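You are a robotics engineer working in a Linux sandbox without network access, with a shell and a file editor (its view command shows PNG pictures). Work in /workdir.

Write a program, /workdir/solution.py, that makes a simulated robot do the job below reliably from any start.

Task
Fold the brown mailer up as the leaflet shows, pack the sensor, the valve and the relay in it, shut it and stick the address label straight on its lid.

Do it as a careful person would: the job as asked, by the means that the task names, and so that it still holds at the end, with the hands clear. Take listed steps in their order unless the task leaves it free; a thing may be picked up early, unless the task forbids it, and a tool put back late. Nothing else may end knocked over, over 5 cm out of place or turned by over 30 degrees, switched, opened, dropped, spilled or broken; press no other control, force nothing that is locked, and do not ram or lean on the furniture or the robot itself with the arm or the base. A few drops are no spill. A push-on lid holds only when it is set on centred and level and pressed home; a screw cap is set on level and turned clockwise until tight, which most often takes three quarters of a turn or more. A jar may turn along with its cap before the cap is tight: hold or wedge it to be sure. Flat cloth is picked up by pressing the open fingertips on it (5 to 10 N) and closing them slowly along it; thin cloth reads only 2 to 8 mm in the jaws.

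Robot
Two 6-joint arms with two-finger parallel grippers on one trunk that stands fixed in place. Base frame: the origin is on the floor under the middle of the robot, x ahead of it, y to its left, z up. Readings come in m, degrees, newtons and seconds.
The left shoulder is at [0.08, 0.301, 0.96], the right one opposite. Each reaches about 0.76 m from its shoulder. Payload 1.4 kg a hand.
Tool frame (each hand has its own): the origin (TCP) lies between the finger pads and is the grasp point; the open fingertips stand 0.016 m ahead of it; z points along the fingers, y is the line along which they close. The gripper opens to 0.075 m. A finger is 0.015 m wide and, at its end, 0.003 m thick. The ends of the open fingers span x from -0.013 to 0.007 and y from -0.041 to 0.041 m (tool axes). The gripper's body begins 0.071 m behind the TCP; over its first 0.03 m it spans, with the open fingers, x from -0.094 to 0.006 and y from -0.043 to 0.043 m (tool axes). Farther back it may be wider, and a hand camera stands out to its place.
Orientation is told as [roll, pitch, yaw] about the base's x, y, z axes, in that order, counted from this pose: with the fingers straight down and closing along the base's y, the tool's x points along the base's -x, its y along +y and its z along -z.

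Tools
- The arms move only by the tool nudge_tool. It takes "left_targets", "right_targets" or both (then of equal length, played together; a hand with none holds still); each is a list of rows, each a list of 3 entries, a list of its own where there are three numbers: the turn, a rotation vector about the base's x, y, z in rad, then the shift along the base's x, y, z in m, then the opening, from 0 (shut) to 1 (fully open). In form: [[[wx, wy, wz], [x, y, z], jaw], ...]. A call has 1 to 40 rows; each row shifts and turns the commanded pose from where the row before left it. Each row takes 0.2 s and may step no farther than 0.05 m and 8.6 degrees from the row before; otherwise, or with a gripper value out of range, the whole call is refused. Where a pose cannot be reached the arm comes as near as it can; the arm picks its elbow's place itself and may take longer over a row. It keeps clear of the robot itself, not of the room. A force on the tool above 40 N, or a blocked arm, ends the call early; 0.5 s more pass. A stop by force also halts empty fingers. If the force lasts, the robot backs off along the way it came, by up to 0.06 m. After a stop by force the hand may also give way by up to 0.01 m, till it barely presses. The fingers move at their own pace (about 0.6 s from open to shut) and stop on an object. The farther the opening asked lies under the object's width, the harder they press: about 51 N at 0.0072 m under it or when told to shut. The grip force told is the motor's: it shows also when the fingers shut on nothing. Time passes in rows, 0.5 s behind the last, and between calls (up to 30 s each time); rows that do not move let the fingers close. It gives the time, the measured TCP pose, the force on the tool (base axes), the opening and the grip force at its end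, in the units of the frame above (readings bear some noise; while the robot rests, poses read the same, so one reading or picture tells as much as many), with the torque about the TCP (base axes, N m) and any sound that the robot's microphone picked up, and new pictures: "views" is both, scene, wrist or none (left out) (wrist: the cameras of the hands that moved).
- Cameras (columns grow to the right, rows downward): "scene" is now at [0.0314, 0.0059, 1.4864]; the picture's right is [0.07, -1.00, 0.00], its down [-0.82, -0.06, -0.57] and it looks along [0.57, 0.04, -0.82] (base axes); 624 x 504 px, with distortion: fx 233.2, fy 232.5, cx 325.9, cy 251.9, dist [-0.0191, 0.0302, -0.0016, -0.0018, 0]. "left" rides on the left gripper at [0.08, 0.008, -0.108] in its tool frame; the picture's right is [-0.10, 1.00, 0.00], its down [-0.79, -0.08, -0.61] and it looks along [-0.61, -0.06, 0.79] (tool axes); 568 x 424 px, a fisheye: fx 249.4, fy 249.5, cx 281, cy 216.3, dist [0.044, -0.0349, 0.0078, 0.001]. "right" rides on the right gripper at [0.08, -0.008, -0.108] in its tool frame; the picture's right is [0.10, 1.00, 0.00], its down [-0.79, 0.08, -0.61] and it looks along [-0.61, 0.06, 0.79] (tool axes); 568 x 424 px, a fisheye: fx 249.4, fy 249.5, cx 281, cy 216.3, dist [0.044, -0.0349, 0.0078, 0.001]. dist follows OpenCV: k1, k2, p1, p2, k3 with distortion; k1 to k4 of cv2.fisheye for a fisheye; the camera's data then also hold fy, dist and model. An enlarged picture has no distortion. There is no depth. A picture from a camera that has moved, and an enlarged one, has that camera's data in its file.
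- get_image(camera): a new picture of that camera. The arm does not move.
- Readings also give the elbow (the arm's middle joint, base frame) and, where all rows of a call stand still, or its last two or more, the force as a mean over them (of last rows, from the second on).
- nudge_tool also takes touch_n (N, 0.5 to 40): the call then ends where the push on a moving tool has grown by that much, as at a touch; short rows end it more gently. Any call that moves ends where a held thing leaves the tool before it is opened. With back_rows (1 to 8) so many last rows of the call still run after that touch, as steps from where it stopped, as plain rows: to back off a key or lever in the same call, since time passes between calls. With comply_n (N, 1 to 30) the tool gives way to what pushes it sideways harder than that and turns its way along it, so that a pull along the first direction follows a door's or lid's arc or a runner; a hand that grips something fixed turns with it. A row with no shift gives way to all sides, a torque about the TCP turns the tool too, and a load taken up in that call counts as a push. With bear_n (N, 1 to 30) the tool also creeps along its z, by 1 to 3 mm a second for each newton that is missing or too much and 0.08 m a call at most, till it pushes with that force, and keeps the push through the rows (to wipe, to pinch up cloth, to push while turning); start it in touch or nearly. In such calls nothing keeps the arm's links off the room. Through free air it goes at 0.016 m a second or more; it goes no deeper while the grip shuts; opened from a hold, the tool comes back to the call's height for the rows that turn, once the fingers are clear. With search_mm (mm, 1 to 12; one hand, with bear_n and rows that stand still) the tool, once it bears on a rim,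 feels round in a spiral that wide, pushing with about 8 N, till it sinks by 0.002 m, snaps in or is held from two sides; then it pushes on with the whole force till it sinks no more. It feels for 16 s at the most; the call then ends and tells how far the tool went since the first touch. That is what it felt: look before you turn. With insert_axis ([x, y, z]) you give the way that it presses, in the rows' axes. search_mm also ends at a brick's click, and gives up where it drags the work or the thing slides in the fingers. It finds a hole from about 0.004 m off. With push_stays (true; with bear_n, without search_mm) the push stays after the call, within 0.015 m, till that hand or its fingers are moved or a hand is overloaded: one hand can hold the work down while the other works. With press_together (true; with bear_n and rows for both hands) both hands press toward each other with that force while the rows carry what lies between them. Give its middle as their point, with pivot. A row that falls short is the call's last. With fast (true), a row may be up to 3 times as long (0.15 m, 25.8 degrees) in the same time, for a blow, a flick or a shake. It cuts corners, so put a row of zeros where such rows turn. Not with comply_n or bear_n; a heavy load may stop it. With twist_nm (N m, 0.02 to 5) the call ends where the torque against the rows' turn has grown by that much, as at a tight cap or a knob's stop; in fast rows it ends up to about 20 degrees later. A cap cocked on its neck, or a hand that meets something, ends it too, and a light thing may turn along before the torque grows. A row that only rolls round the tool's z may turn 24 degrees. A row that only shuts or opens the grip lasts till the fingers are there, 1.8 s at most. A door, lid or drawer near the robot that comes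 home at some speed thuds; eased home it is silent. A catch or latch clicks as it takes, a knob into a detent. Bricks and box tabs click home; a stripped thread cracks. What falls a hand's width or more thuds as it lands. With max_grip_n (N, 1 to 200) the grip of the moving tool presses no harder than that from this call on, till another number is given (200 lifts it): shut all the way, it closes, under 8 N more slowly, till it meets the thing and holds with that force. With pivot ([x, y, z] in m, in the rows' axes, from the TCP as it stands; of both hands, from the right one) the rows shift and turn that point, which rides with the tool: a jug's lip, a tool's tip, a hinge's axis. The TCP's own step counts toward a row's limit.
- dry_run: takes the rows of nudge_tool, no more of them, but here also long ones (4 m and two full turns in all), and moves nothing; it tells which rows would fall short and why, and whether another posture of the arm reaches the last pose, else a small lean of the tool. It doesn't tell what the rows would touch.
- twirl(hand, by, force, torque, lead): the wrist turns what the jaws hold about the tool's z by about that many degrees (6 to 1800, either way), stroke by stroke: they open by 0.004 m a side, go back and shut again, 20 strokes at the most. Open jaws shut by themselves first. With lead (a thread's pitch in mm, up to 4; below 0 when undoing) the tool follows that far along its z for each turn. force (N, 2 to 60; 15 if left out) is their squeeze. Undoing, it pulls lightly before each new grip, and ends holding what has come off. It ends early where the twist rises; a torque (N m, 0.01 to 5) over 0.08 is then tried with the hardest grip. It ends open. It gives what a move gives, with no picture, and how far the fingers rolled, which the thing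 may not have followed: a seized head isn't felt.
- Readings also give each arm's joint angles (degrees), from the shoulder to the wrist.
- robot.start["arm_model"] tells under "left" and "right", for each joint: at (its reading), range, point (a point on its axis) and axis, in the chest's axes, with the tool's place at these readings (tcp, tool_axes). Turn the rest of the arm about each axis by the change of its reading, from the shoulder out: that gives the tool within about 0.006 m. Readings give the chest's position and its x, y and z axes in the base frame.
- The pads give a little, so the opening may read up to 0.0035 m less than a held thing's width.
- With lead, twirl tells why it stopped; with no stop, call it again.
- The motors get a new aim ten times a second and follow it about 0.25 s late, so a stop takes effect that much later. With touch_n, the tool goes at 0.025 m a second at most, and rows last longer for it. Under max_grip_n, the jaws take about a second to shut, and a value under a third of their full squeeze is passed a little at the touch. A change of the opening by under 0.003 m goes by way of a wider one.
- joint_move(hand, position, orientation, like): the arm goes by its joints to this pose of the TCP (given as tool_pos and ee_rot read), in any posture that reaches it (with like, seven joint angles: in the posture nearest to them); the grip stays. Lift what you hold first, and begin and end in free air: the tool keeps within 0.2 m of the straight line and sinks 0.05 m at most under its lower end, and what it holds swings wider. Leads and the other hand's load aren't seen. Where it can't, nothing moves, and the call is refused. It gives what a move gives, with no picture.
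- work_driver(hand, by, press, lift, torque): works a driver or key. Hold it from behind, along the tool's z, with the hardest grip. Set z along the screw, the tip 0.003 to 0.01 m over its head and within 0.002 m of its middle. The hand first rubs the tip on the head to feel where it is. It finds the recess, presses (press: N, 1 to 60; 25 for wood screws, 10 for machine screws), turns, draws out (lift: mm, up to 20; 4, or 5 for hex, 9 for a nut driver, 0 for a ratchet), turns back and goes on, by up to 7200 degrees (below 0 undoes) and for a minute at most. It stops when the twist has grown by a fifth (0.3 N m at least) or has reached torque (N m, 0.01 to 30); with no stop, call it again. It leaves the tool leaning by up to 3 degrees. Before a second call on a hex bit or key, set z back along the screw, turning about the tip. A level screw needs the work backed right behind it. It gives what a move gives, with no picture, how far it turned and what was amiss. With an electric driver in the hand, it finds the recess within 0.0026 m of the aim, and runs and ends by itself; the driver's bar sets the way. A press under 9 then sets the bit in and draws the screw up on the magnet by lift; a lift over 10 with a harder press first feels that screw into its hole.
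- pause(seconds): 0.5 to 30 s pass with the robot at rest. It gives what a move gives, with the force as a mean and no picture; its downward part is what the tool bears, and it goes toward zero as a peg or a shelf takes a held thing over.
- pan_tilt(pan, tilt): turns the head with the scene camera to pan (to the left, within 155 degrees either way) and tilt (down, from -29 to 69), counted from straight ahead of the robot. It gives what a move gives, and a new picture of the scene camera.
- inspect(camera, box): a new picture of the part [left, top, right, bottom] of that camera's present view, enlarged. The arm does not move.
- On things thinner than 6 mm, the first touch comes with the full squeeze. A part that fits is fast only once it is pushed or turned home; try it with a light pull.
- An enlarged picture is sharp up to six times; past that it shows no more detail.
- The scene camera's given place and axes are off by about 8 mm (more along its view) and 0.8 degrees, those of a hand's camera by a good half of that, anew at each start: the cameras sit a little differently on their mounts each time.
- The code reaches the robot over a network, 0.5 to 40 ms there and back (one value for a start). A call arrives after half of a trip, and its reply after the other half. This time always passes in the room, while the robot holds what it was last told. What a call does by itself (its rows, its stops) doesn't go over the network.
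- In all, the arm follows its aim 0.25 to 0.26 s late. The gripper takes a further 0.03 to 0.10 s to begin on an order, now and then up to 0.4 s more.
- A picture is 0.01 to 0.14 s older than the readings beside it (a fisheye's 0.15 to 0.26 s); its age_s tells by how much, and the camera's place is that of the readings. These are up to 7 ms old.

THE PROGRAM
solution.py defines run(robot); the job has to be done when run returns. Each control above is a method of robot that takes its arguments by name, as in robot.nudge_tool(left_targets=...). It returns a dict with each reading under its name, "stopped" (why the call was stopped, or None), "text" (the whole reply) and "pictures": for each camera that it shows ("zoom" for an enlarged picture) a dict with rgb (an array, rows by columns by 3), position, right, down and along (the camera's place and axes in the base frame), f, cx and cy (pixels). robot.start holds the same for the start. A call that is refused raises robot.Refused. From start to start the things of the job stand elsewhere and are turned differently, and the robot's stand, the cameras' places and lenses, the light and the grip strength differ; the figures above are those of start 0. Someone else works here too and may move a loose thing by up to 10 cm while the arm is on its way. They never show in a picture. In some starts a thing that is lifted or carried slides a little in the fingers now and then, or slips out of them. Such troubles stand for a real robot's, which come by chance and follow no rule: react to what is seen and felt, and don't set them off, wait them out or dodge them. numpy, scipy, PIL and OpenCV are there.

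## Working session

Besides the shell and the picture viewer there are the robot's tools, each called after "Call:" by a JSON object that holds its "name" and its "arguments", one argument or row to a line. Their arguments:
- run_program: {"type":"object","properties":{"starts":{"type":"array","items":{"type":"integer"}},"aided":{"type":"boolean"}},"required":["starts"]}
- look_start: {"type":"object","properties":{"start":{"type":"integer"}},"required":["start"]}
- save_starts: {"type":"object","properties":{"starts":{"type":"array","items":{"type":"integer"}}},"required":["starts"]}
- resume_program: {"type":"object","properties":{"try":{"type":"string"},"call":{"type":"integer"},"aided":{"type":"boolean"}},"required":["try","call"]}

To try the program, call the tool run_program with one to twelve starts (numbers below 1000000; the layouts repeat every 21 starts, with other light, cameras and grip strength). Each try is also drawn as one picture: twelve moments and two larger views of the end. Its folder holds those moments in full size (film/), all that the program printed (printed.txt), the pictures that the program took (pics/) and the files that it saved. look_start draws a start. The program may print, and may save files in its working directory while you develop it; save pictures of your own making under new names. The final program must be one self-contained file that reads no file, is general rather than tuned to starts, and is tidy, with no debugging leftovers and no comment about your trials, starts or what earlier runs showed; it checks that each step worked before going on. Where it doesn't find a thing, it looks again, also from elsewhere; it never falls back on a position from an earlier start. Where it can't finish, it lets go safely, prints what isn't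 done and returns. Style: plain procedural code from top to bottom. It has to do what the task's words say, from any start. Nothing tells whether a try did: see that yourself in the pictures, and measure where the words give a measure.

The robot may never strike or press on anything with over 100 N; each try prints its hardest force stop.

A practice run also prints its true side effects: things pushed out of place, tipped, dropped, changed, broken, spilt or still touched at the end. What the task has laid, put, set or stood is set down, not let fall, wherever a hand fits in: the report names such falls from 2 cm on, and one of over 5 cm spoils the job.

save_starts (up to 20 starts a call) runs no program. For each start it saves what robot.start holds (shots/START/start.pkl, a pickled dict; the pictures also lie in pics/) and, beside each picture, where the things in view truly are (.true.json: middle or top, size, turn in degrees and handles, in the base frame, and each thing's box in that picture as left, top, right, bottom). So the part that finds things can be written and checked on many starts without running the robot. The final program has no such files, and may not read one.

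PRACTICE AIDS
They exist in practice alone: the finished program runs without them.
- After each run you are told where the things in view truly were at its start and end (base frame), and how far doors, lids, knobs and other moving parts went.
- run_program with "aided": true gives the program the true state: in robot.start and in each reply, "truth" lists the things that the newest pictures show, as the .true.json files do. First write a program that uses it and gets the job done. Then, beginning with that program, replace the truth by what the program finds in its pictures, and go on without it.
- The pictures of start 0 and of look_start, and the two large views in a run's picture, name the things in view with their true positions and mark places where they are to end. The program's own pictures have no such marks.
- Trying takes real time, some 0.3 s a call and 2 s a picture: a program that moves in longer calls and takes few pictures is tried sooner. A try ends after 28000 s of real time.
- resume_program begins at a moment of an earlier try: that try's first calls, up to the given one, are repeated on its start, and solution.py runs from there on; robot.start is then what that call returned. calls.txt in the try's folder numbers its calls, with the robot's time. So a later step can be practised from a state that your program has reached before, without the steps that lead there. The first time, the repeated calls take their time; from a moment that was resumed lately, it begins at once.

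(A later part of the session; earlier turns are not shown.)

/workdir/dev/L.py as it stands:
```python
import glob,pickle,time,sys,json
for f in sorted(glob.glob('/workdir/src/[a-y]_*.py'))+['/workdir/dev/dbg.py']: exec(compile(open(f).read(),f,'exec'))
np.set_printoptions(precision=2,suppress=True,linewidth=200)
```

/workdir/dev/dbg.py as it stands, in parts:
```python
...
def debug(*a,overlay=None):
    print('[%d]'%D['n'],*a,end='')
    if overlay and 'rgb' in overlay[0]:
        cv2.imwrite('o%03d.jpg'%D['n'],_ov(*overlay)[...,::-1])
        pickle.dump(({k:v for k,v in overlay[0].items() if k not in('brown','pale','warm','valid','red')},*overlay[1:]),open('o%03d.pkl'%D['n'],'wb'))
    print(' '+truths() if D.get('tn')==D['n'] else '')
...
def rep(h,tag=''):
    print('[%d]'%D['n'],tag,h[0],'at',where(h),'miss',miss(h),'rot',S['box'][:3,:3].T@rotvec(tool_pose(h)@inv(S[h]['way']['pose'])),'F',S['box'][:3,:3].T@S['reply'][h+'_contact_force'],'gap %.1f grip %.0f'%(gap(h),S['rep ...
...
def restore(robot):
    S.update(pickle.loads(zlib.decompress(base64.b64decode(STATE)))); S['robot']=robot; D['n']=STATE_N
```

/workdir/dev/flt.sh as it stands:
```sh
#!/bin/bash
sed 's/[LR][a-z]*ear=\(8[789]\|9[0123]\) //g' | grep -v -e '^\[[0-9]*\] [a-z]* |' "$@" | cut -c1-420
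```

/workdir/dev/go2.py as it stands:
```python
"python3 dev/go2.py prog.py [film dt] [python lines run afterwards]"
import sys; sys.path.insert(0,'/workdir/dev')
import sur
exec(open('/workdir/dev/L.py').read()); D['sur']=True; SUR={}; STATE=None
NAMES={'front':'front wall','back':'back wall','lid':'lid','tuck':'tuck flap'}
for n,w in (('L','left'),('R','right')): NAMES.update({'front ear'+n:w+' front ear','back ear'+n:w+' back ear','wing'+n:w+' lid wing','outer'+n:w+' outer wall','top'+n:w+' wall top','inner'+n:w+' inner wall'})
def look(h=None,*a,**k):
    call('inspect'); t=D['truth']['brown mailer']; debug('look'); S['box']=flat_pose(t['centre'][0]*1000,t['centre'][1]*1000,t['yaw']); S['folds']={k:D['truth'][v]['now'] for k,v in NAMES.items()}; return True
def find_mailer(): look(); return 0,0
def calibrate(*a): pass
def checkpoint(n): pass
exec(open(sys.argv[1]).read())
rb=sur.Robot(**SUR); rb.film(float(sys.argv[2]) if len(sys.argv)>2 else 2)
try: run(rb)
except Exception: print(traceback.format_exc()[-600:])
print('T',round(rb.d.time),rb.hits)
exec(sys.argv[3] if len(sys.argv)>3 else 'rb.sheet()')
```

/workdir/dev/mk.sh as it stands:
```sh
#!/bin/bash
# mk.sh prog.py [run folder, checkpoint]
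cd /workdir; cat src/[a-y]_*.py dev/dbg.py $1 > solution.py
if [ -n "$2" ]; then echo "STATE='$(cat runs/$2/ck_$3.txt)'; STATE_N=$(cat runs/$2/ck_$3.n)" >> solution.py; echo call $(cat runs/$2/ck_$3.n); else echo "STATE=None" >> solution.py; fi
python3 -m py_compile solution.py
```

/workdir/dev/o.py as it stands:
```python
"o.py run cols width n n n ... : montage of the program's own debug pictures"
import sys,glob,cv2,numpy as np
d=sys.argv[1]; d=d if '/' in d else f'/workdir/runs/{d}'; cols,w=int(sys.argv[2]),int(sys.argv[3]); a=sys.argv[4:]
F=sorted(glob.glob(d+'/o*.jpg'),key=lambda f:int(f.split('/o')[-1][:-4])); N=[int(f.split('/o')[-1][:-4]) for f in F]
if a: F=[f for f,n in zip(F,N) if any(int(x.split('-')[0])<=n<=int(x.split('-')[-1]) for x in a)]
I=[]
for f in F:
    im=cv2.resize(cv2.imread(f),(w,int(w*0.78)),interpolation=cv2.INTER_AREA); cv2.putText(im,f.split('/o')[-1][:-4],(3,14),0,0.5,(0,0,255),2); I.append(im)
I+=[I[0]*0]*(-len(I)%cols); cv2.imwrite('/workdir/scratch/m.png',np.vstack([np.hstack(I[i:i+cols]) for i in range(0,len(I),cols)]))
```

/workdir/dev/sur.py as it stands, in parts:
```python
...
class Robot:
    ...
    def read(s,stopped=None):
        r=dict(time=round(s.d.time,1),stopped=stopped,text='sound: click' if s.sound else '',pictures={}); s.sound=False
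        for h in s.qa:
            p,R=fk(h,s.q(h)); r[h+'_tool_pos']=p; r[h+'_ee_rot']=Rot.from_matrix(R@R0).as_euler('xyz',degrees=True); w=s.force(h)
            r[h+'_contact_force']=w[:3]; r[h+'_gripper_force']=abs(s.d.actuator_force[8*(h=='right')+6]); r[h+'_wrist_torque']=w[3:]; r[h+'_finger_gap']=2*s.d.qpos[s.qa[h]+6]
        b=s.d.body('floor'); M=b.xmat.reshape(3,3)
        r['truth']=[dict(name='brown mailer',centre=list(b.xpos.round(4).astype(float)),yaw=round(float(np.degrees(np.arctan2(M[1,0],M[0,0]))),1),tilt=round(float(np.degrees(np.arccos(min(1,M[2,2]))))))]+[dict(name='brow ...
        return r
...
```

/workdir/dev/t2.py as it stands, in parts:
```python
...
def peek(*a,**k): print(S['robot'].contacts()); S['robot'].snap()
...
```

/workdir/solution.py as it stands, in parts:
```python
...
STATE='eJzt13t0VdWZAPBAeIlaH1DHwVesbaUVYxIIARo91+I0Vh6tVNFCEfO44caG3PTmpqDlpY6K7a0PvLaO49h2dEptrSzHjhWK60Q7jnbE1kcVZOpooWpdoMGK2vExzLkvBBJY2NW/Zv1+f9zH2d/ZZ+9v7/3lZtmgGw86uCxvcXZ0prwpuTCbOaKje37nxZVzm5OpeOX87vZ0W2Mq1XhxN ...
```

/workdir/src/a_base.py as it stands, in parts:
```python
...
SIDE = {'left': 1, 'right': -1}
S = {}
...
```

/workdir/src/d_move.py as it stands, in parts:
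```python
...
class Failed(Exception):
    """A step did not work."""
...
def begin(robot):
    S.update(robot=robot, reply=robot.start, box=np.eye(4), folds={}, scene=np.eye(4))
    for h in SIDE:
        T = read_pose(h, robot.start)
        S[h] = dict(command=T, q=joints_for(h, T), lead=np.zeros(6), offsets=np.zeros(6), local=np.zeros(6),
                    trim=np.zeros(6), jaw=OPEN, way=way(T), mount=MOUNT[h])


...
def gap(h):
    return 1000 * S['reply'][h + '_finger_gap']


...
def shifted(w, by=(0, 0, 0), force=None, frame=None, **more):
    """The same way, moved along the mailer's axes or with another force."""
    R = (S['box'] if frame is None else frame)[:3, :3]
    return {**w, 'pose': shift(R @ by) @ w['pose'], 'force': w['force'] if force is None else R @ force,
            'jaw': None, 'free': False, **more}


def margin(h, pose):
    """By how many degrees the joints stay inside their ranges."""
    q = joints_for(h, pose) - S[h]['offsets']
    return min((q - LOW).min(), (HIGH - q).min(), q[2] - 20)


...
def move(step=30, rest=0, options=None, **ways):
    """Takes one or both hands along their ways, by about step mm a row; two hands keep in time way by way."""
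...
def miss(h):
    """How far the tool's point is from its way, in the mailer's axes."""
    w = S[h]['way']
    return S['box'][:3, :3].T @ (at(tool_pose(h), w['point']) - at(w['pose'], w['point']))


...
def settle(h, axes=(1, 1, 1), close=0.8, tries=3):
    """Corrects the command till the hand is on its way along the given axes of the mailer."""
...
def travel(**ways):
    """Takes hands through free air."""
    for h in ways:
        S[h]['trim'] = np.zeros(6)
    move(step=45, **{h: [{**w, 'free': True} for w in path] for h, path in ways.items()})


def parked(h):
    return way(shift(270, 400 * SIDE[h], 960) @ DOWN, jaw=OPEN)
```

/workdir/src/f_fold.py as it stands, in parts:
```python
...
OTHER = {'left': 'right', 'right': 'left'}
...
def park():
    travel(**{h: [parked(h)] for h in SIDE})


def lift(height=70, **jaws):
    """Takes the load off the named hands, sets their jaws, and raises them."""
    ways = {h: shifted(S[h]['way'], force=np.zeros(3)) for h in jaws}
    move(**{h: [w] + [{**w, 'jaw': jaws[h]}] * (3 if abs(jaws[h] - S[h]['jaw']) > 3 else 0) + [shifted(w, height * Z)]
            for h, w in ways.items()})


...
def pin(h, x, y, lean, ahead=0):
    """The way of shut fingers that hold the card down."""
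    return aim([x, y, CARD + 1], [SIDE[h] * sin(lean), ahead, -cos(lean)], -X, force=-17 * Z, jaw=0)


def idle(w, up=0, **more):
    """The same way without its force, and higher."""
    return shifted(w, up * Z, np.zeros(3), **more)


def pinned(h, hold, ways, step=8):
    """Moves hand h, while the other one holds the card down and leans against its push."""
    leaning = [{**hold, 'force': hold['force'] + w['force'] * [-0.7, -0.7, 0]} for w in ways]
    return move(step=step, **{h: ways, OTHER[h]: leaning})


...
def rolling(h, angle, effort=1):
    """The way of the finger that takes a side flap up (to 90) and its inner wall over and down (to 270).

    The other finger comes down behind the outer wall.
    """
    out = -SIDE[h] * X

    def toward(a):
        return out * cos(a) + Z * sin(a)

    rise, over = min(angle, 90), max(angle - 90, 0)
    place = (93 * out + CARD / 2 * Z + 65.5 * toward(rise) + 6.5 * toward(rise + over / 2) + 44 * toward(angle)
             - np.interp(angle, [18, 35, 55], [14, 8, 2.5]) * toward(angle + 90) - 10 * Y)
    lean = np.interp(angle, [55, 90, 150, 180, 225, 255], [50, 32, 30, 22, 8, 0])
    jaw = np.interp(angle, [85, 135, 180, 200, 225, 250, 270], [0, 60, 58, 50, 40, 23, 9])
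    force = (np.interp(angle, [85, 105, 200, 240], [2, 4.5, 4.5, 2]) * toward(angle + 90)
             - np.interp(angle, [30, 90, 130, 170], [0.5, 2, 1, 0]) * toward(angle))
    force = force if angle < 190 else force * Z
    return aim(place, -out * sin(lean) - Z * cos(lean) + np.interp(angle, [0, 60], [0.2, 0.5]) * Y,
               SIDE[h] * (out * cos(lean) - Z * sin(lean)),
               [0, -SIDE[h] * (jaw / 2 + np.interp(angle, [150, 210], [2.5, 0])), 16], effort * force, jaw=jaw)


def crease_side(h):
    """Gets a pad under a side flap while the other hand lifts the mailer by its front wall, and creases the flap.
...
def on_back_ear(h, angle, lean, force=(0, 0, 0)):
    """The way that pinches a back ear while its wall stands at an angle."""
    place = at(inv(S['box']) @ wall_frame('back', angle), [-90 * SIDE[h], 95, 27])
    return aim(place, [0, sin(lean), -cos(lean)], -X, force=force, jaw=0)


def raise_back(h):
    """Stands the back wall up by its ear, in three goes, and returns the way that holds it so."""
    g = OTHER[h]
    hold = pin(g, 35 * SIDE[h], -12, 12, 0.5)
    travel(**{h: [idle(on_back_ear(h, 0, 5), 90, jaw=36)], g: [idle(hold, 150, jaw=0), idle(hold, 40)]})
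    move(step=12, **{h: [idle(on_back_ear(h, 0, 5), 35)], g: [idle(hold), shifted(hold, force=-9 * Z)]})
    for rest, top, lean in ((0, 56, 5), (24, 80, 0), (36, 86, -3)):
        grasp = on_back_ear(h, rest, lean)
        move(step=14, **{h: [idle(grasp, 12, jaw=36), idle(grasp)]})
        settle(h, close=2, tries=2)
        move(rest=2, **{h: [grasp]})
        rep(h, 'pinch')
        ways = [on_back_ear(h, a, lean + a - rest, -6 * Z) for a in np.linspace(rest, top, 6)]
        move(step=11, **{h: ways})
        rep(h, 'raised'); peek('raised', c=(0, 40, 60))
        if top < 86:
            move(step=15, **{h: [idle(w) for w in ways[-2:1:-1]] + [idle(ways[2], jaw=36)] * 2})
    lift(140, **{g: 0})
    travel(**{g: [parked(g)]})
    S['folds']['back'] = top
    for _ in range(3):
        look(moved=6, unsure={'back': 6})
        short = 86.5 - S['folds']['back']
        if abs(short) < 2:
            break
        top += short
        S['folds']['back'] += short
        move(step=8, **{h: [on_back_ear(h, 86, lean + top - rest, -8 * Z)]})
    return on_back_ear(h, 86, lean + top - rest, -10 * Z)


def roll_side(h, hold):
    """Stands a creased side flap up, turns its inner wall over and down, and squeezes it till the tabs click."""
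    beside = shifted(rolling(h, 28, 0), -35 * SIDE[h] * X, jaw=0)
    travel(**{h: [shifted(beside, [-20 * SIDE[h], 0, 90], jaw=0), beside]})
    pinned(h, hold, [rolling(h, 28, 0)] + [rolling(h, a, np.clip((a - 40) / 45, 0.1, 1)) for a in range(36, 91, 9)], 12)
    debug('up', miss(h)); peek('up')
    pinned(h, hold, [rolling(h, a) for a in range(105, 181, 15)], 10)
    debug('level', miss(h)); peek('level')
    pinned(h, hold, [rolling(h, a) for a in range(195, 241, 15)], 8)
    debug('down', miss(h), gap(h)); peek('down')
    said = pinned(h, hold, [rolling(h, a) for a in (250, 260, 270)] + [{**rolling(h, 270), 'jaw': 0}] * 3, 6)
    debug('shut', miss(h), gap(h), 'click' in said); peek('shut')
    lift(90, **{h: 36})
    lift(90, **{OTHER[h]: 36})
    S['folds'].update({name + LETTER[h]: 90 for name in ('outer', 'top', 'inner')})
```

```bash
cd /workdir; python3 - <<'E'
p='src/f_fold.py'; s=open(p).read()
old=s[s.index("def raise_back(h):"):s.index("def roll_side(")]
new='''def raise_back(h):
    """Stands the back wall up by its ear, in several goes, and returns the way that holds it so."""
    g = OTHER[h]
    hold = pin(g, 35 * SIDE[h], -12, 12, 0.5)
    rest = S['folds'].get('back', 0)
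    travel(**{h: [idle(on_back_ear(h, rest, 12), 80, jaw=36)], g: [idle(hold, 150, jaw=0), idle(hold, 40)]})
    move(step=12, **{g: [idle(hold), shifted(hold, force=-9 * Z)]})
    for _ in range(8):
        lean = next(a for a in range(-2, 40, 2) if margin(h, idle(on_back_ear(h, rest, a), 15)['pose']) > 3)
        grasp = on_back_ear(h, rest, lean)
        move(step=14, **{h: [idle(grasp, 12, jaw=36), idle(grasp)]})
        settle(h, close=2, tries=2)
        move(rest=2, **{h: [grasp]})
        spin = min(56 - lean, 87 - rest)
        ways = [on_back_ear(h, rest + a, lean + a, -6 * Z) for a in np.linspace(0, spin, 6)]
        move(step=11, **{h: ways})
        rep(h, 'raised')
        S['folds']['back'] = rest + spin
        look(moved=4, unsure={'back': 5})
        lean += spin
        if lean + 87 - S['folds']['back'] < 58:
            break
        move(step=15, **{h: [idle(w) for w in ways[-2:1:-1]] + [idle(ways[2], jaw=36)] * 2})
        rest = 0.56 * S['folds']['back'] - 11
    lift(140, **{g: 0})
    travel(**{g: [parked(g)]})
    for _ in range(4):
        lean += 87 - S['folds']['back']
        S['folds']['back'] = 87
        held = on_back_ear(h, 87, lean, -10 * Z)
        move(step=8, **{h: [held]})
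        look(moved=4, unsure={'back': 4})
        if abs(S['folds']['back'] - 87) < 2:
            return held
    raise Failed('the back wall does not stand up')


'''
s=s.replace(old,new)
open(p,'w').write(s)
E
cat > dev/e21.py <<'E'
SUR=dict(pose=(0.395,0.0,-83),angles={'front wall':86,'left back ear':90,'right back ear':90,'left front ear':90,'right front ear':90,'left outer wall':42})
def run(robot):
    if STATE: restore(robot)
    else: begin(robot); look(); park()
    hold=raise_back('right'); checkpoint('held')
    roll_side('left',hold); park(); look(moved=10,unsure={'back':5}); checkpoint('one')
    if S['folds']['back']<70: return
    roll_side('right',crease_side('right')); park(); look(moved=10,unsure={'back':5}); checkpoint('two')
E
python3 dev/go2.py dev/e21.py 0.9 "pass" | dev/flt.sh -e up -e level -e down; dev/mk.sh dev/e21.py 044_start1 side
```

```text
[9] raised r at [90.29 60.92 45.75] miss [0.29 1.39 0.13] rot [-0.09  0.14 -0.01] F [0.55 2.46 8.08] gap 1.8 grip 51
[16] raised r at [90.44 44.03 42.53] miss [ 0.44 -0.09 -0.5 ] rot [-0.34 -0.05 -0.03] F [0.67 1.44 9.22] gap 1.7 grip 51
[23] raised r at [90.42 35.23 36.98] miss [ 0.42 -0.19 -1.81] rot [-0.45 -0.02 -0.03] F [0.55 2.02 8.61] gap 1.7 grip 51
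  ! 36 ['sound: click']
[36] shut [ 1.13 -0.15 11.82] 7.631327913779134 True | front=86 back=87 Louter=89 Lwalltop=91 Linner=90 box[ 3. -3.  1.] y1 t0
  ! 57 ['sound: click']
[57] shut [0.74 2.13 7.52] 7.346991559831355 True | front=90 back=81 Louter=90 Lwalltop=90 Linner=90 Router=90 Rwalltop=90 Rinner=91 box[-1. -5.  1.] y0 t0
T 103 {'right back ear / right finger': (11.3, 50), 'left finger / left outer wall': (8.5, 55), 'left finger / left inner wall': (22.6, 55), 'front wall / left finger': (9.8, 97), 'right finger / right outer wall': (17.4, 94), 'right finger / right inner wall': (14.7, 95)}
call 126
```

Call:
{"name": "resume_program", "arguments": {
  "try": "044_start1",
  "call": 126,
  "aided": true
}}

```text
start 1: the program ran to its end; ended at 377 s after 71 calls; force stops 0; side effects: none; picture: runs/045_start1/film.png
truly, at the start (base frame, m): brown mailer middle [0.411, 0.009, 0.741], turned -79.0 degrees; sensor middle [0.532, 0.277, 0.748], turned 169.0 degrees; brown mailer inside top [0.415, 0.01, 0.743], turned -79.0 degrees; valve middle [0.412, 0.402, 0.749], turned -170.0 degrees; relay middle [0.496, 0.401, 0.75], turned -95.0 degrees; address label middle [0.513, -0.358, 0.815], turned -112.0 degrees; brown mailer left inner wall middle [0.375, 0.203, 0.741], turned to 0.0 degrees (shut 90.0, open 0.0); brown mailer left wall top middle [0.381, 0.168, 0.741], turned to 0.0 degrees (shut 90.0, open 0.0); brown mailer left outer wall middle [0.388, 0.133, 0.741], turned to -0.0 degrees (shut 90.0, open 0.0); brown mailer left front ear middle [0.301, 0.107, 0.741], turned to -0.0 degrees (shut 90.0, open 0.0); brown mailer left back ear middle [0.478, 0.14, 0.741], turned to 0.0 degrees (shut 90.0, open 0.0); label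 feeder middle [0.548, -0.372, 0.777], turned -112.0 degrees; brown mailer left lid wing middle [0.57, 0.147, 0.741], turned to 0.0 degrees (shut 90.0, open 0.0); brown mailer front wall middle [0.321, -0.008, 0.741], turned to 0.0 degrees (shut 90.0, open 0.0); brown mailer right inner wall middle [0.447, -0.185, 0.741], turned to 0.0 degrees (shut 90.0, open 0.0); brown mailer back wall middle [0.501, 0.026, 0.741], turned to -0.0 degrees (shut 90.0, open 0.0)
truly, at the end (base frame, m): brown mailer middle [0.378, 0.004, 0.741], turned -87.0 degrees; sensor middle [0.532, 0.277, 0.748], turned 169.0 degrees; brown mailer inside top [0.382, 0.004, 0.743], turned -87.0 degrees; valve middle [0.412, 0.402, 0.749], turned -170.0 degrees; relay middle [0.496, 0.401, 0.75], turned -95.0 degrees; address label middle [0.513, -0.358, 0.815], turned -112.0 degrees; brown mailer left wall top middle [0.371, 0.139, 0.795], turned to 49.8 degrees (shut 90.0, open 0.0); brown mailer right wall top middle [0.385, -0.13, 0.795], turned to 35.3 degrees (shut 90.0, open 0.0); label feeder middle [0.548, -0.372, 0.777], turned -112.0 degrees; brown mailer right inner wall middle [0.384, -0.103, 0.816], turned to 61.5 degrees (shut 90.0, open 0.0); brown mailer left inner wall middle [0.373, 0.109, 0.811], turned to 56.8 degrees (shut 90.0, open 0.0); brown mailer left outer wall middle [0.372, 0.118, 0.766], turned to 49.8 degrees (shut 90.0, open 0.0); brown mailer right outer wall middle [0.384, -0.11, 0.767], turned to 50.8 degrees (shut 90.0, open 0.0); brown mailer left front ear middle [0.338, 0.092, 0.775], turned to 89.1 degrees (shut 90.0, open 0.0); brown mailer right front ear middle [0.348, -0.088, 0.775], turned to 89.7 degrees (shut 90.0, open 0.0); brown mailer left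 back ear middle [0.443, 0.098, 0.781], turned to 88.7 degrees (shut 90.0, open 0.0)
truly, parts that move: brown mailer left inner wall turns from 90 (shut) to 0 (open) degrees: 0 at the start, 0 to 110.6 on the way, 56.8 at the end; brown mailer left wall top turns from 90 (shut) to 0 (open) degrees: 0 at the start, 0 to 92.9 on the way, 49.8 at the end; brown mailer left outer wall turns from 90 (shut) to 0 (open) degrees: -0 at the start, -0 to 90.4 on the way, 49.8 at the end; brown mailer left front ear turns from 90 (shut) to 0 (open) degrees: -0 at the start, -0 to 92.1 on the way, 89.1 at the end; brown mailer left back ear turns from 90 (shut) to 0 (open) degrees: 0 at the start, 0 to 91.5 on the way, 88.7 at the end; brown mailer left lid wing turns from 90 (shut) to 0 (open) degrees: 0 at the start, 0 to 0.6 on the way, 0.6 at the end; brown mailer front wall turns from 90 (shut) to 0 (open) degrees: 0 at the start, 0 to 92.3 on the way, 85.8 at the end; brown mailer right inner wall turns from 90 (shut) to 0 (open) degrees: 0 at the start, 0 to 115 on the way, 61.5 at the end
x[-6. -8.  1.] y1 t0
[168] shut | Lfrontear=90 Linner=111 Louter=90 Rbackear=90 Lwalltop=69 Rfrontear=92 Lbackear=90 box[-6. -8.  1.] y1 t0
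[172] look None [-0.1 -3.1  0.3 -0.  -0.  -0.   0.   0.  -0.  -0.2] 0.43 | Lwalltop=50 Linner=57 Rfrontear=92 Louter=50 Lfrontear=89 Lbackear=89 box[ -7. -12.   1.] y2 t0
CHECKPOINT one call 172 t 333.0
[175] look right [-0.3 -2.4 -0.3  0.6 -0.   0.6  0.2 -0.2 -0.8] 0.55 | front=86 Lfrontear=89 Linner=57 Louter=50 Lwalltop=50 Lbackear=89 Rfrontear=92 box[-7. -9.  1.] y1 t0
[181] down | Rinner=5 front=92 Lfrontear=89 Rwalltop=5 Linner=57 Router=8 Louter=50 Lwalltop=50 Rfrontear=92 Lbackear=89 box[-13. -16.   2.] y1 t0
[182] up [-3.8  2.   2.5] | front=92 Rinner=8 Lfrontear=89 Rwalltop=9 Linner=57 Louter=50 Lwalltop=50 Router=90 Rfrontear=92 Rbackear=91 box[-13. -16.   2.] y1 t0
[183] up | front=92 Rinner=8 Lfrontear=89 Rwalltop=9 Linner=57 Louter=50 Lwalltop=50 Router=90 Rfrontear=92 Rbackear=91 box[-13. -16.   2.] y1 t0
[186] up [-6.4 -6.4  0.2] | Rinner=3 front=92 Lfrontear=89 Rwalltop=4 Linner=57 Louter=50 Router=88 Rfrontear=92 Lwalltop=50 Rbackear=91 box[-12. -16.   2.] y1 t0
[187] up | Rinner=3 front=92 Lfrontear=89 Rwalltop=4 Linner=57 Louter=50 Router=88 Rfrontear=92 Lwalltop=50 Rbackear=91 box[-12. -16.   2.] y1 t0
[188] level [ 4.3 -9.2 -5.2] | Rwalltop=64 Rinner=30 Router=90 Rfrontear=92 front=92 Lfrontear=89 Linner=57 Rbackear=95 Louter=50 Lwalltop=50 box[-12. -16.   1.] y1 t0
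[189] level | Rwalltop=64 Rinner=30 Router=90 Rfrontear=92 front=92 Lfrontear=89 Linner=57 Rbackear=95 Louter=50 Lwalltop=50 box[-12. -16.   1.] y1 t0
[190] down [-2.9 -2.1  1.5] 30.099999999999998 | Rinner=88 Router=90 Rwalltop=64 Rfrontear=92 front=91 Lfrontear=89 Rbackear=92 Linner=57 Louter=50 Lwalltop=50 box[-12. -16.   1.] y1 t0
[191] down | Rinner=88 Router=90 Rwalltop=64 Rfrontear=92 front=91 Lfrontear=89 Rbackear=92 Linner=57 Louter=50 Lwalltop=50 box[-12. -16.   1.] y1 t0
[192] shut [-2.3 -0.1  5.6] 8.3 False | Rinner=115 Router=90 Rfrontear=90 Rwalltop=65 front=91 Lfrontear=89 Rbackear=90 Linner=57 Louter=50 Lwalltop=50 box[-12. -16.   1.] y1 t0
[193] shut | Rinner=115 Router=90 Rfrontear=90 Rwalltop=65 front=91 Lfrontear=89 Rbackear=90 Linner=57 Louter=50 Lwalltop=50 box[-12. -16.   1.] y1 t0
[197] look None [ 3.1 -0.5 -1.  -0.  -0.  -0.   0.  -0.  -0.  -0.5] 0.03 | Lwalltop=50 Rwalltop=35 Rinner=62 Linner=57 Louter=50 Router=51 Lfrontear=89 Rfrontear=90 Lbackear=89 box[-12. -16.   1.] y1 t0
CHECKPOINT two call 197 t 377.1
```

```bash
cd /workdir; head -32 runs/045_start1/printed.txt | dev/flt.sh -e '^xx' | cut -c1-220; python3 dev/o.py 045_start1 4 380 150-172
```

```text
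[133] raised r at [90.  56.9 45.4] miss [ 0.  -2.7 -0.2] rot [-1.2  0.2  0.4] F [ 0.5 -0.8  9.5] gap 2.1 grip 58
[134] look None [ 0.3 -0.2 -0.  -0.  -0.  -0.   0.  -0.   0.  -0.7] 0.85 | front=86 Louter=42 back=53 box[-7. -7.  1.] y1 t0
[140] raised r at [89.7 43.4 43.3] miss [-0.3 -0.4  0.4] rot [-1.1  0.   0.3] F [ 0.1 -0.1  7.4] gap 2.0 grip 58
[141] look None [ 0.2  1.2  0.2 -0.  -0.  -0.   0.   0.  -0.  -0.6] 0.8 | front=86 Louter=42 back=74 box[-8. -6.  1.] y1 t0
[147] raised r at [97.1 23.  31.6] miss [  7.1 -12.4  -7.2] rot [-3.7 -0.1 -0.4] F [1.1 2.8 5. ] gap 1.9 grip 58
[148] look None [ 3.5 -2.4 -3.  -0.  -0.   0.   0.  -0.  -0.  -4.9] 0.72 | front=86 Louter=42 back=81 box[ -3. -10.   1.] y-2 t0
[154] raised r at [90.1 33.9 34. ] miss [ 0.1 -1.5 -4.8] rot [-1.5 -0.1  0.7] F [-0.7  2.6  4.6] gap 1.8 grip 58
[155] look None [ 0.2  5.   0.6 -0.   0.  -0.  -0.   0.  -0.  -4.7] 0.75 | front=86 Louter=42 back=82 box[-7. -3.  1.] y1 t0
[159] look None [-0.   0.1 -0.1  0.   0.   0.  -0.   0.  -0.  -1.3] 0.74 | back=85 front=86 box[-7. -7.  1.] y1 t0
CHECKPOINT held call 159 t 308.9
[161] up [ 4.  -6.1 -2.4] | Linner=3 Lwalltop=4 Louter=90 box[-7. -8.  1.] y1 t0
[163] level [ -6.   -6.2 -10.2] | Lwalltop=93 Linner=11 Louter=89 front=86 box[-7. -8.  1.] y2 t0
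[165] down [-2.  -2.5  1.4] 29.5 | Linner=61 Louter=89 Lwalltop=93 front=86 box[-7. -8.  1.] y2 t0
[167] shut [-0.2  0.3  9.2] 8.4 False | Linner=111 Louter=90 Lwalltop=69 box[-6. -8.  1.] y1 t0
[172] look None [-0.1 -3.1  0.3 -0.  -0.  -0.   0.   0.  -0.  -0.2] 0.43 | Lwalltop=50 Linner=57 Louter=50 box[ -7. -12.   1.] y2 t0
CHECKPOINT one call 172 t 333.0
[175] look right [-0.3 -2.4 -0.3  0.6 -0.   0.6  0.2 -0.2 -0.8] 0.55 | front=86 Linner=57 Louter=50 Lwalltop=50 box[-7. -9.  1.] y1 t0
[182] up [-3.8  2.   2.5] | front=92 Rinner=8 Rwalltop=9 Linner=57 Louter=50 Lwalltop=50 Router=90 box[-13. -16.   2.] y1 t0
[186] up [-6.4 -6.4  0.2] | Rinner=3 front=92 Rwalltop=4 Linner=57 Louter=50 Router=88 Lwalltop=50 box[-12. -16.   2.] y1 t0
[188] level [ 4.3 -9.2 -5.2] | Rwalltop=64 Rinner=30 Router=90 front=92 Linner=57 Rbackear=95 Louter=50 Lwalltop=50 box[-12. -16.   1.] y1 t0
[190] down [-2.9 -2.1  1.5] 30.099999999999998 | Rinner=88 Router=90 Rwalltop=64 front=91 Linner=57 Louter=50 Lwalltop=50 box[-12. -16.   1.] y1 t0
[192] shut [-2.3 -0.1  5.6] 8.3 False | Rinner=115 Router=90 Rwalltop=65 front=91 Linner=57 Louter=50 Lwalltop=50 box[-12. -16.   1.] y1 t0
```

View /workdir/scratch/m.png

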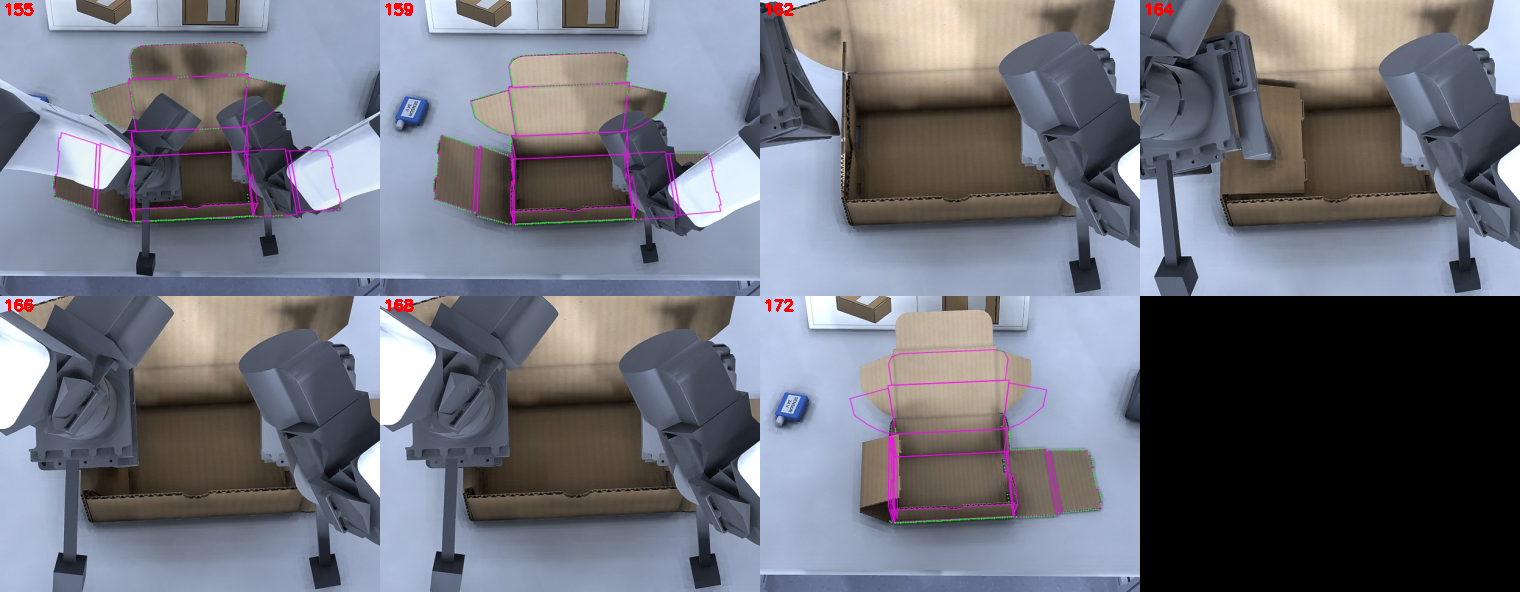

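```bash
cd /workdir; python3 - <<'E'
p='src/f_fold.py'; s=open(p).read()
s=s.replace("* toward(angle + 90) - 10 * Y)","* toward(angle + 90) + 22 * Y)")
s=s.replace("np.interp(angle, [0, 60], [0.2, 0.5]) * Y","np.interp(angle, [20, 70], [0.4, 0.9]) * Y")
s=s.replace("[0, 60, 58, 50, 40, 23, 9]","[0, 60, 58, 50, 40, 24, 12]")
old=s[s.index("    said = pinned(h, hold, [rolling(h, a) for a in (250, 260, 270)]"):s.index("    lift(90, **{h: 36})")]
new='''    pinned(h, hold, [rolling(h, a) for a in (250, 260, 270)], 6)
    debug('270', miss(h), gap(h)); peek('270')
    for jaw, force in ((12, 10), (12, 20), (9, 20), (0, 20)):
        said = pinned(h, hold, [shifted(rolling(h, 270), -8 * Z, -force * Z, jaw=jaw)] * 2, 6)
        rep(h, 'click' in said); peek('shut')
'''
s=s.replace(old,new)
open(p,'w').write(s)
E
cat > dev/e22.py <<'E'
SUR=dict(pose=(0.395,0.0,-83),angles={'front wall':86,'left back ear':90,'right back ear':90,'left front ear':90,'right front ear':90,'left outer wall':42})
def run(robot):
    if STATE: restore(robot); hold=S['right']['way']
    else: begin(robot); look(); park(); hold=raise_back('right')
    roll_side('left',hold); park(); look(moved=10,unsure={'back':5}); checkpoint('one')
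E
python3 dev/go2.py dev/e22.py 0.9 "pass" | dev/flt.sh -e raised; dev/mk.sh dev/e22.py 045_start1 held
```

```text
[30] up [ 0.38 -2.02 -2.39] | front=86 back=87 Louter=87 Lwalltop=6 Linner=5 box[ 0. -1.  1.] y0 t0
[32] level [-4.78 -4.72 -6.56] | front=86 back=87 Louter=90 Lwalltop=87 Linner=11 box[ 2. -3.  1.] y1 t0
[34] down [ 0.06 -0.17  5.5 ] 30.74796772416821 | front=87 back=87 Louter=90 Lwalltop=116 Linner=28 box[ 2. -2.  1.] y1 t0
[36] 270 [ 3.76  3.09 10.88] 13.889012188456247 | front=87 back=87 Louter=90 Lwalltop=112 Linner=59 box[ 1. -1.  1.] y0 t0
[37] 270 | front=87 back=87 Louter=90 Lwalltop=112 Linner=59 box[ 1. -1.  1.] y0 t0
[38] False l at [-80.1   25.65  33.13] miss [ 3.9   3.65 18.13] rot [ 1.6  -0.43 -0.19] F [-3.34 -8.74 28.77] gap 13.7 grip 12
[40] False l at [-79.88  26.6   30.32] miss [ 4.12  4.6  15.32] rot [ 1.85 -0.38 -0.2 ] F [-2.18 -7.05 35.62] gap 14.0 grip 14
[42] False l at [-80.99  26.78  29.91] miss [ 3.01  4.78 14.91] rot [ 1.95 -0.15 -0.05] F [-2.16 -6.97 35.41] gap 11.7 grip 19
  ! 44 ['sound: click']
[44] True l at [-83.    26.91  28.72] miss [ 1.    4.91 13.72] rot [ 2.02  0.58 -0.31] F [-1.94 -6.48 34.61] gap 7.4 grip 51
T 71 {'right back ear / right finger': (11.0, 50), 'left finger / left inner wall': (16.5, 60), 'left finger / left outer wall': (14.7, 61), 'BLOCK left': (1.3, 58), 'left palm / left wall top': (7.8, 63)}
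call 159
```

Call:
{"name": "resume_program", "arguments": {
  "try": "045_start1",
  "call": 159,
  "aided": true
}}

```text
start 1: the program ran to its end; ended at 340 s after 21 calls; force stops 0; side effects: none; picture: runs/046_start1/film.png
truly, at the start (base frame, m): brown mailer middle [0.411, 0.009, 0.741], turned -79.0 degrees; sensor middle [0.532, 0.277, 0.748], turned 169.0 degrees; brown mailer inside top [0.415, 0.01, 0.743], turned -79.0 degrees; valve middle [0.412, 0.402, 0.749], turned -170.0 degrees; relay middle [0.496, 0.401, 0.75], turned -95.0 degrees; address label middle [0.513, -0.358, 0.815], turned -112.0 degrees; brown mailer left inner wall middle [0.375, 0.203, 0.741], turned to 0.0 degrees (shut 90.0, open 0.0); brown mailer left wall top middle [0.381, 0.168, 0.741], turned to 0.0 degrees (shut 90.0, open 0.0); brown mailer left outer wall middle [0.388, 0.133, 0.741], turned to -0.0 degrees (shut 90.0, open 0.0); brown mailer left front ear middle [0.301, 0.107, 0.741], turned to -0.0 degrees (shut 90.0, open 0.0); brown mailer left back ear middle [0.478, 0.14, 0.741], turned to 0.0 degrees (shut 90.0, open 0.0); label feeder middle [0.548, -0.372, 0.777], turned -112.0 degrees; brown mailer left lid wing middle [0.57, 0.147, 0.741], turned to 0.0 degrees (shut 90.0, open 0.0); brown mailer front wall middle [0.321, -0.008, 0.741], turned to 0.0 degrees (shut 90.0, open 0.0); brown mailer right inner wall middle [0.447, -0.185, 0.741], turned to 0.0 degrees (shut 90.0, open 0.0); brown mailer back wall middle [0.501, 0.026, 0.741], turned to -0.0 degrees (shut 90.0, open 0.0)
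truly, at the end (base frame, m): brown mailer middle [0.394, -0.002, 0.741], turned -86.0 degrees; sensor middle [0.532, 0.277, 0.748], turned 169.0 degrees; brown mailer inside top [0.398, -0.001, 0.743], turned -86.0 degrees; valve middle [0.412, 0.402, 0.749], turned -170.0 degrees; relay middle [0.496, 0.401, 0.75], turned -95.0 degrees; address label middle [0.513, -0.358, 0.815], turned -112.0 degrees; brown mailer right inner wall middle [0.406, -0.198, 0.742], turned to -0.0 degrees (shut 90.0, open 0.0); label feeder middle [0.548, -0.372, 0.777], turned -112.0 degrees; brown mailer right wall top middle [0.404, -0.163, 0.742], turned to -0.0 degrees (shut 90.0, open 0.0); brown mailer right front ear middle [0.364, -0.093, 0.774], turned to 91.3 degrees (shut 90.0, open 0.0); brown mailer left lid wing middle [0.461, 0.109, 0.864], turned to 0.6 degrees (shut 90.0, open 0.0); brown mailer left wall top middle [0.388, 0.088, 0.807], turned to 76.5 degrees (shut 90.0, open 0.0); brown mailer right lid wing middle [0.474, -0.103, 0.864], turned to 0.1 degrees (shut 90.0, open 0.0); brown mailer right outer wall middle [0.401, -0.127, 0.742], turned to 0.1 degrees (shut 90.0, open 0.0); brown mailer left front ear middle [0.353, 0.086, 0.774], turned to 89.5 degrees (shut 90.0, open 0.0); brown mailer left outer wall middle [0.388, 0.092, 0.774], turned to 89.7 degrees (shut 90.0, open 0.0)
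truly, parts that move: brown mailer left inner wall turns from 90 (shut) to 0 (open) degrees: 0 at the start, 0 to 109.4 on the way, 102.7 at the end; brown mailer left wall top turns from 90 (shut) to 0 (open) degrees: 0 at the start, 0 to 93.2 on the way, 76.5 at the end; brown mailer left outer wall turns from 90 (shut) to 0 (open) degrees: -0 at the start, -0 to 90.4 on the way, 89.7 at the end; brown mailer left front ear turns from 90 (shut) to 0 (open) degrees: -0 at the start, -0 to 92.2 on the way, 89.5 at the end; brown mailer left back ear turns from 90 (shut) to 0 (open) degrees: 0 at the start, 0 to 92.1 on the way, 89.9 at the end; brown mailer left lid wing turns from 90 (shut) to 0 (open) degrees: 0 at the start, 0 to 0.6 on the way, 0.6 at the end; brown mailer front wall turns from 90 (shut) to 0 (open) degrees: 0 at the start, 0 to 85.8 on the way, 85.5 at the end; brown mailer right inner wall turns from 90 (shut) to 0 (open) degrees: 0 at the start, 0 to 0 on the way, -0 at the end
[161] up [ 5.2 -6.8 -4.4] | Linner=4 Rbackear=90 Lwalltop=5 Rfrontear=92 Louter=90 Lbackear=90 Lfrontear=92 box[-7. -8.  1.] y1 t0
[162] up | Linner=4 Rbackear=90 Lwalltop=5 Rfrontear=92 Louter=90 Lbackear=90 Lfrontear=92 box[-7. -8.  1.] y1 t0
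[163] level [ -2.6  -9.9 -11.2] | Lwalltop=92 Rbackear=89 Linner=14 Louter=90 Lbackear=92 Lfrontear=92 Rfrontear=91 box[-7. -8.  1.] y1 t0
[164] level | Lwalltop=92 Rbackear=89 Linner=14 Louter=90 Lbackear=92 Lfrontear=92 Rfrontear=91 box[-7. -8.  1.] y1 t0
[165] down [ 0.1 -3.2  0.1] 30.700000000000003 | Linner=61 Louter=89 Rbackear=89 Lbackear=89 Lwalltop=93 Lfrontear=90 Rfrontear=91 back=85 box[-7. -8.  1.] y1 t0
[166] down | Linner=61 Louter=89 Rbackear=89 Lbackear=89 Lwalltop=93 Lfrontear=90 Rfrontear=91 back=85 box[-7. -8.  1.] y1 t0
[167] 270 [3.6 0.7 7.7] 12.8 | Linner=105 Louter=90 Rbackear=89 Lbackear=90 Lwalltop=70 Lfrontear=90 Rfrontear=91 box[-6. -7.  1.] y1 t0
[168] 270 | Linner=105 Louter=90 Rbackear=89 Lbackear=90 Lwalltop=70 Lfrontear=90 Rfrontear=91 box[-6. -7.  1.] y1 t0
  ! 169 ['stopped in row 6 (left hand): the held thing left the tool; the commanded pose is now the measured one']
[169] False l at [-81.   22.1  17.5] miss [3.  0.1 2.5] rot [ 0.4 -0.4 -0.4] F [ 0.3 -2.9  5.3] gap 12.2 grip 1
[170] shut | Louter=90 Linner=108 Rbackear=89 Lbackear=90 Lwalltop=70 Lfrontear=90 Rfrontear=91 box[-6. -7.  1.] y1 t0
[171] False l at [-87.9  16.3   9.5] miss [-3.9 -5.7 -5.5] rot [-1.4  0.8 -0.7] F [ 0.8  0.1 26.7] gap 12.1 grip 0
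[172] shut | Louter=90 Linner=108 Rbackear=89 Lbackear=90 Lwalltop=70 Lfrontear=90 Rfrontear=91 box[-6. -7.  1.] y1 t0
[173] False l at [-87.9  16.3   9.5] miss [-3.9 -5.7 -5.5] rot [-1.5  0.6 -0.6] F [ 0.   0.3 27.5] gap 10.7 grip 8
[174] shut | Louter=90 Linner=109 Rbackear=89 Lbackear=90 Lwalltop=69 Lfrontear=90 Rfrontear=91 box[-6. -7.  1.] y1 t0
[175] False l at [-88.4  15.7   9. ] miss [-4.4 -6.3 -6. ] rot [-1.5  0.9 -0.7] F [-0.4 -0.9 24.2] gap 8.6 grip 40
[176] shut | Louter=90 Linner=109 Rbackear=89 Lbackear=90 Lwalltop=71 Lfrontear=90 Rfrontear=91 box[-6. -7.  1.] y1 t0
[180] look None [ 0.5  2.1  0.2 -0.  -0.  -0.   0.   0.  -0.  -1.8] 0.79 | Rfrontear=91 Lwalltop=76 Lfrontear=90 Louter=90 box[-6. -6.  1.] y2 t0
CHECKPOINT one call 180 t 340.2
```

```bash
cd /workdir; ls; ls src dev runs; wc -l src/*.py solution.py
```

```text
__pycache__
dev
pics
runs
scratch
shots
solution.py
src
start0
dev:
L.py
body.py
cal1.py
cal2.py
core0.py
core1.py
core2.py
dbg.py
e1.py
e10.py
e11.py
e12.py
e13.py
e14.py
e15.py
e16.py
e17.py
e18.py
e19.py
e2.py
e20.py
e21.py
e22.py
e3.py
e4.py
e5.py
e6.py
e7.py
e8.py
e9.py
fit1.py
flt.sh
go.py
go2.py
guard.py
handview.py
kin.py
mk.sh
mont.py
o.py
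rect.py
replay.py
sur.py
t1.py
t2.py
t3.py
tops.py

runs:
002_start0
003_start1
004_start1
005_start1
006_start1
007_start1
008_start1
009_start1
010_start1
011_start0
011_start1
012_start1
013_start1
014_start1
015_start1
016_start1
017_start1
018_start1
019_start1
020_start1
021_start1
022_start1
023_start1
024_start0
024_start1
025_start1
026_start1
027_start1
028_start1
029_start1
030_start1
031_start1
032_start1
033_start1
034_start1
035_start1
036_start1
037_start1
038_start1
039_start1
040_start1
041_start1
042_start1
043_start1
044_start1
045_start1
046_start1

src:
a_base.py
b_model.py
c_see.py
d_move.py
e_find.py
f_fold.py
   114 src/a_base.py
    97 src/b_model.py
   182 src/c_see.py
   178 src/d_move.py
   179 src/e_find.py
   307 src/f_fold.py
  1110 solution.py
  2167 total
```

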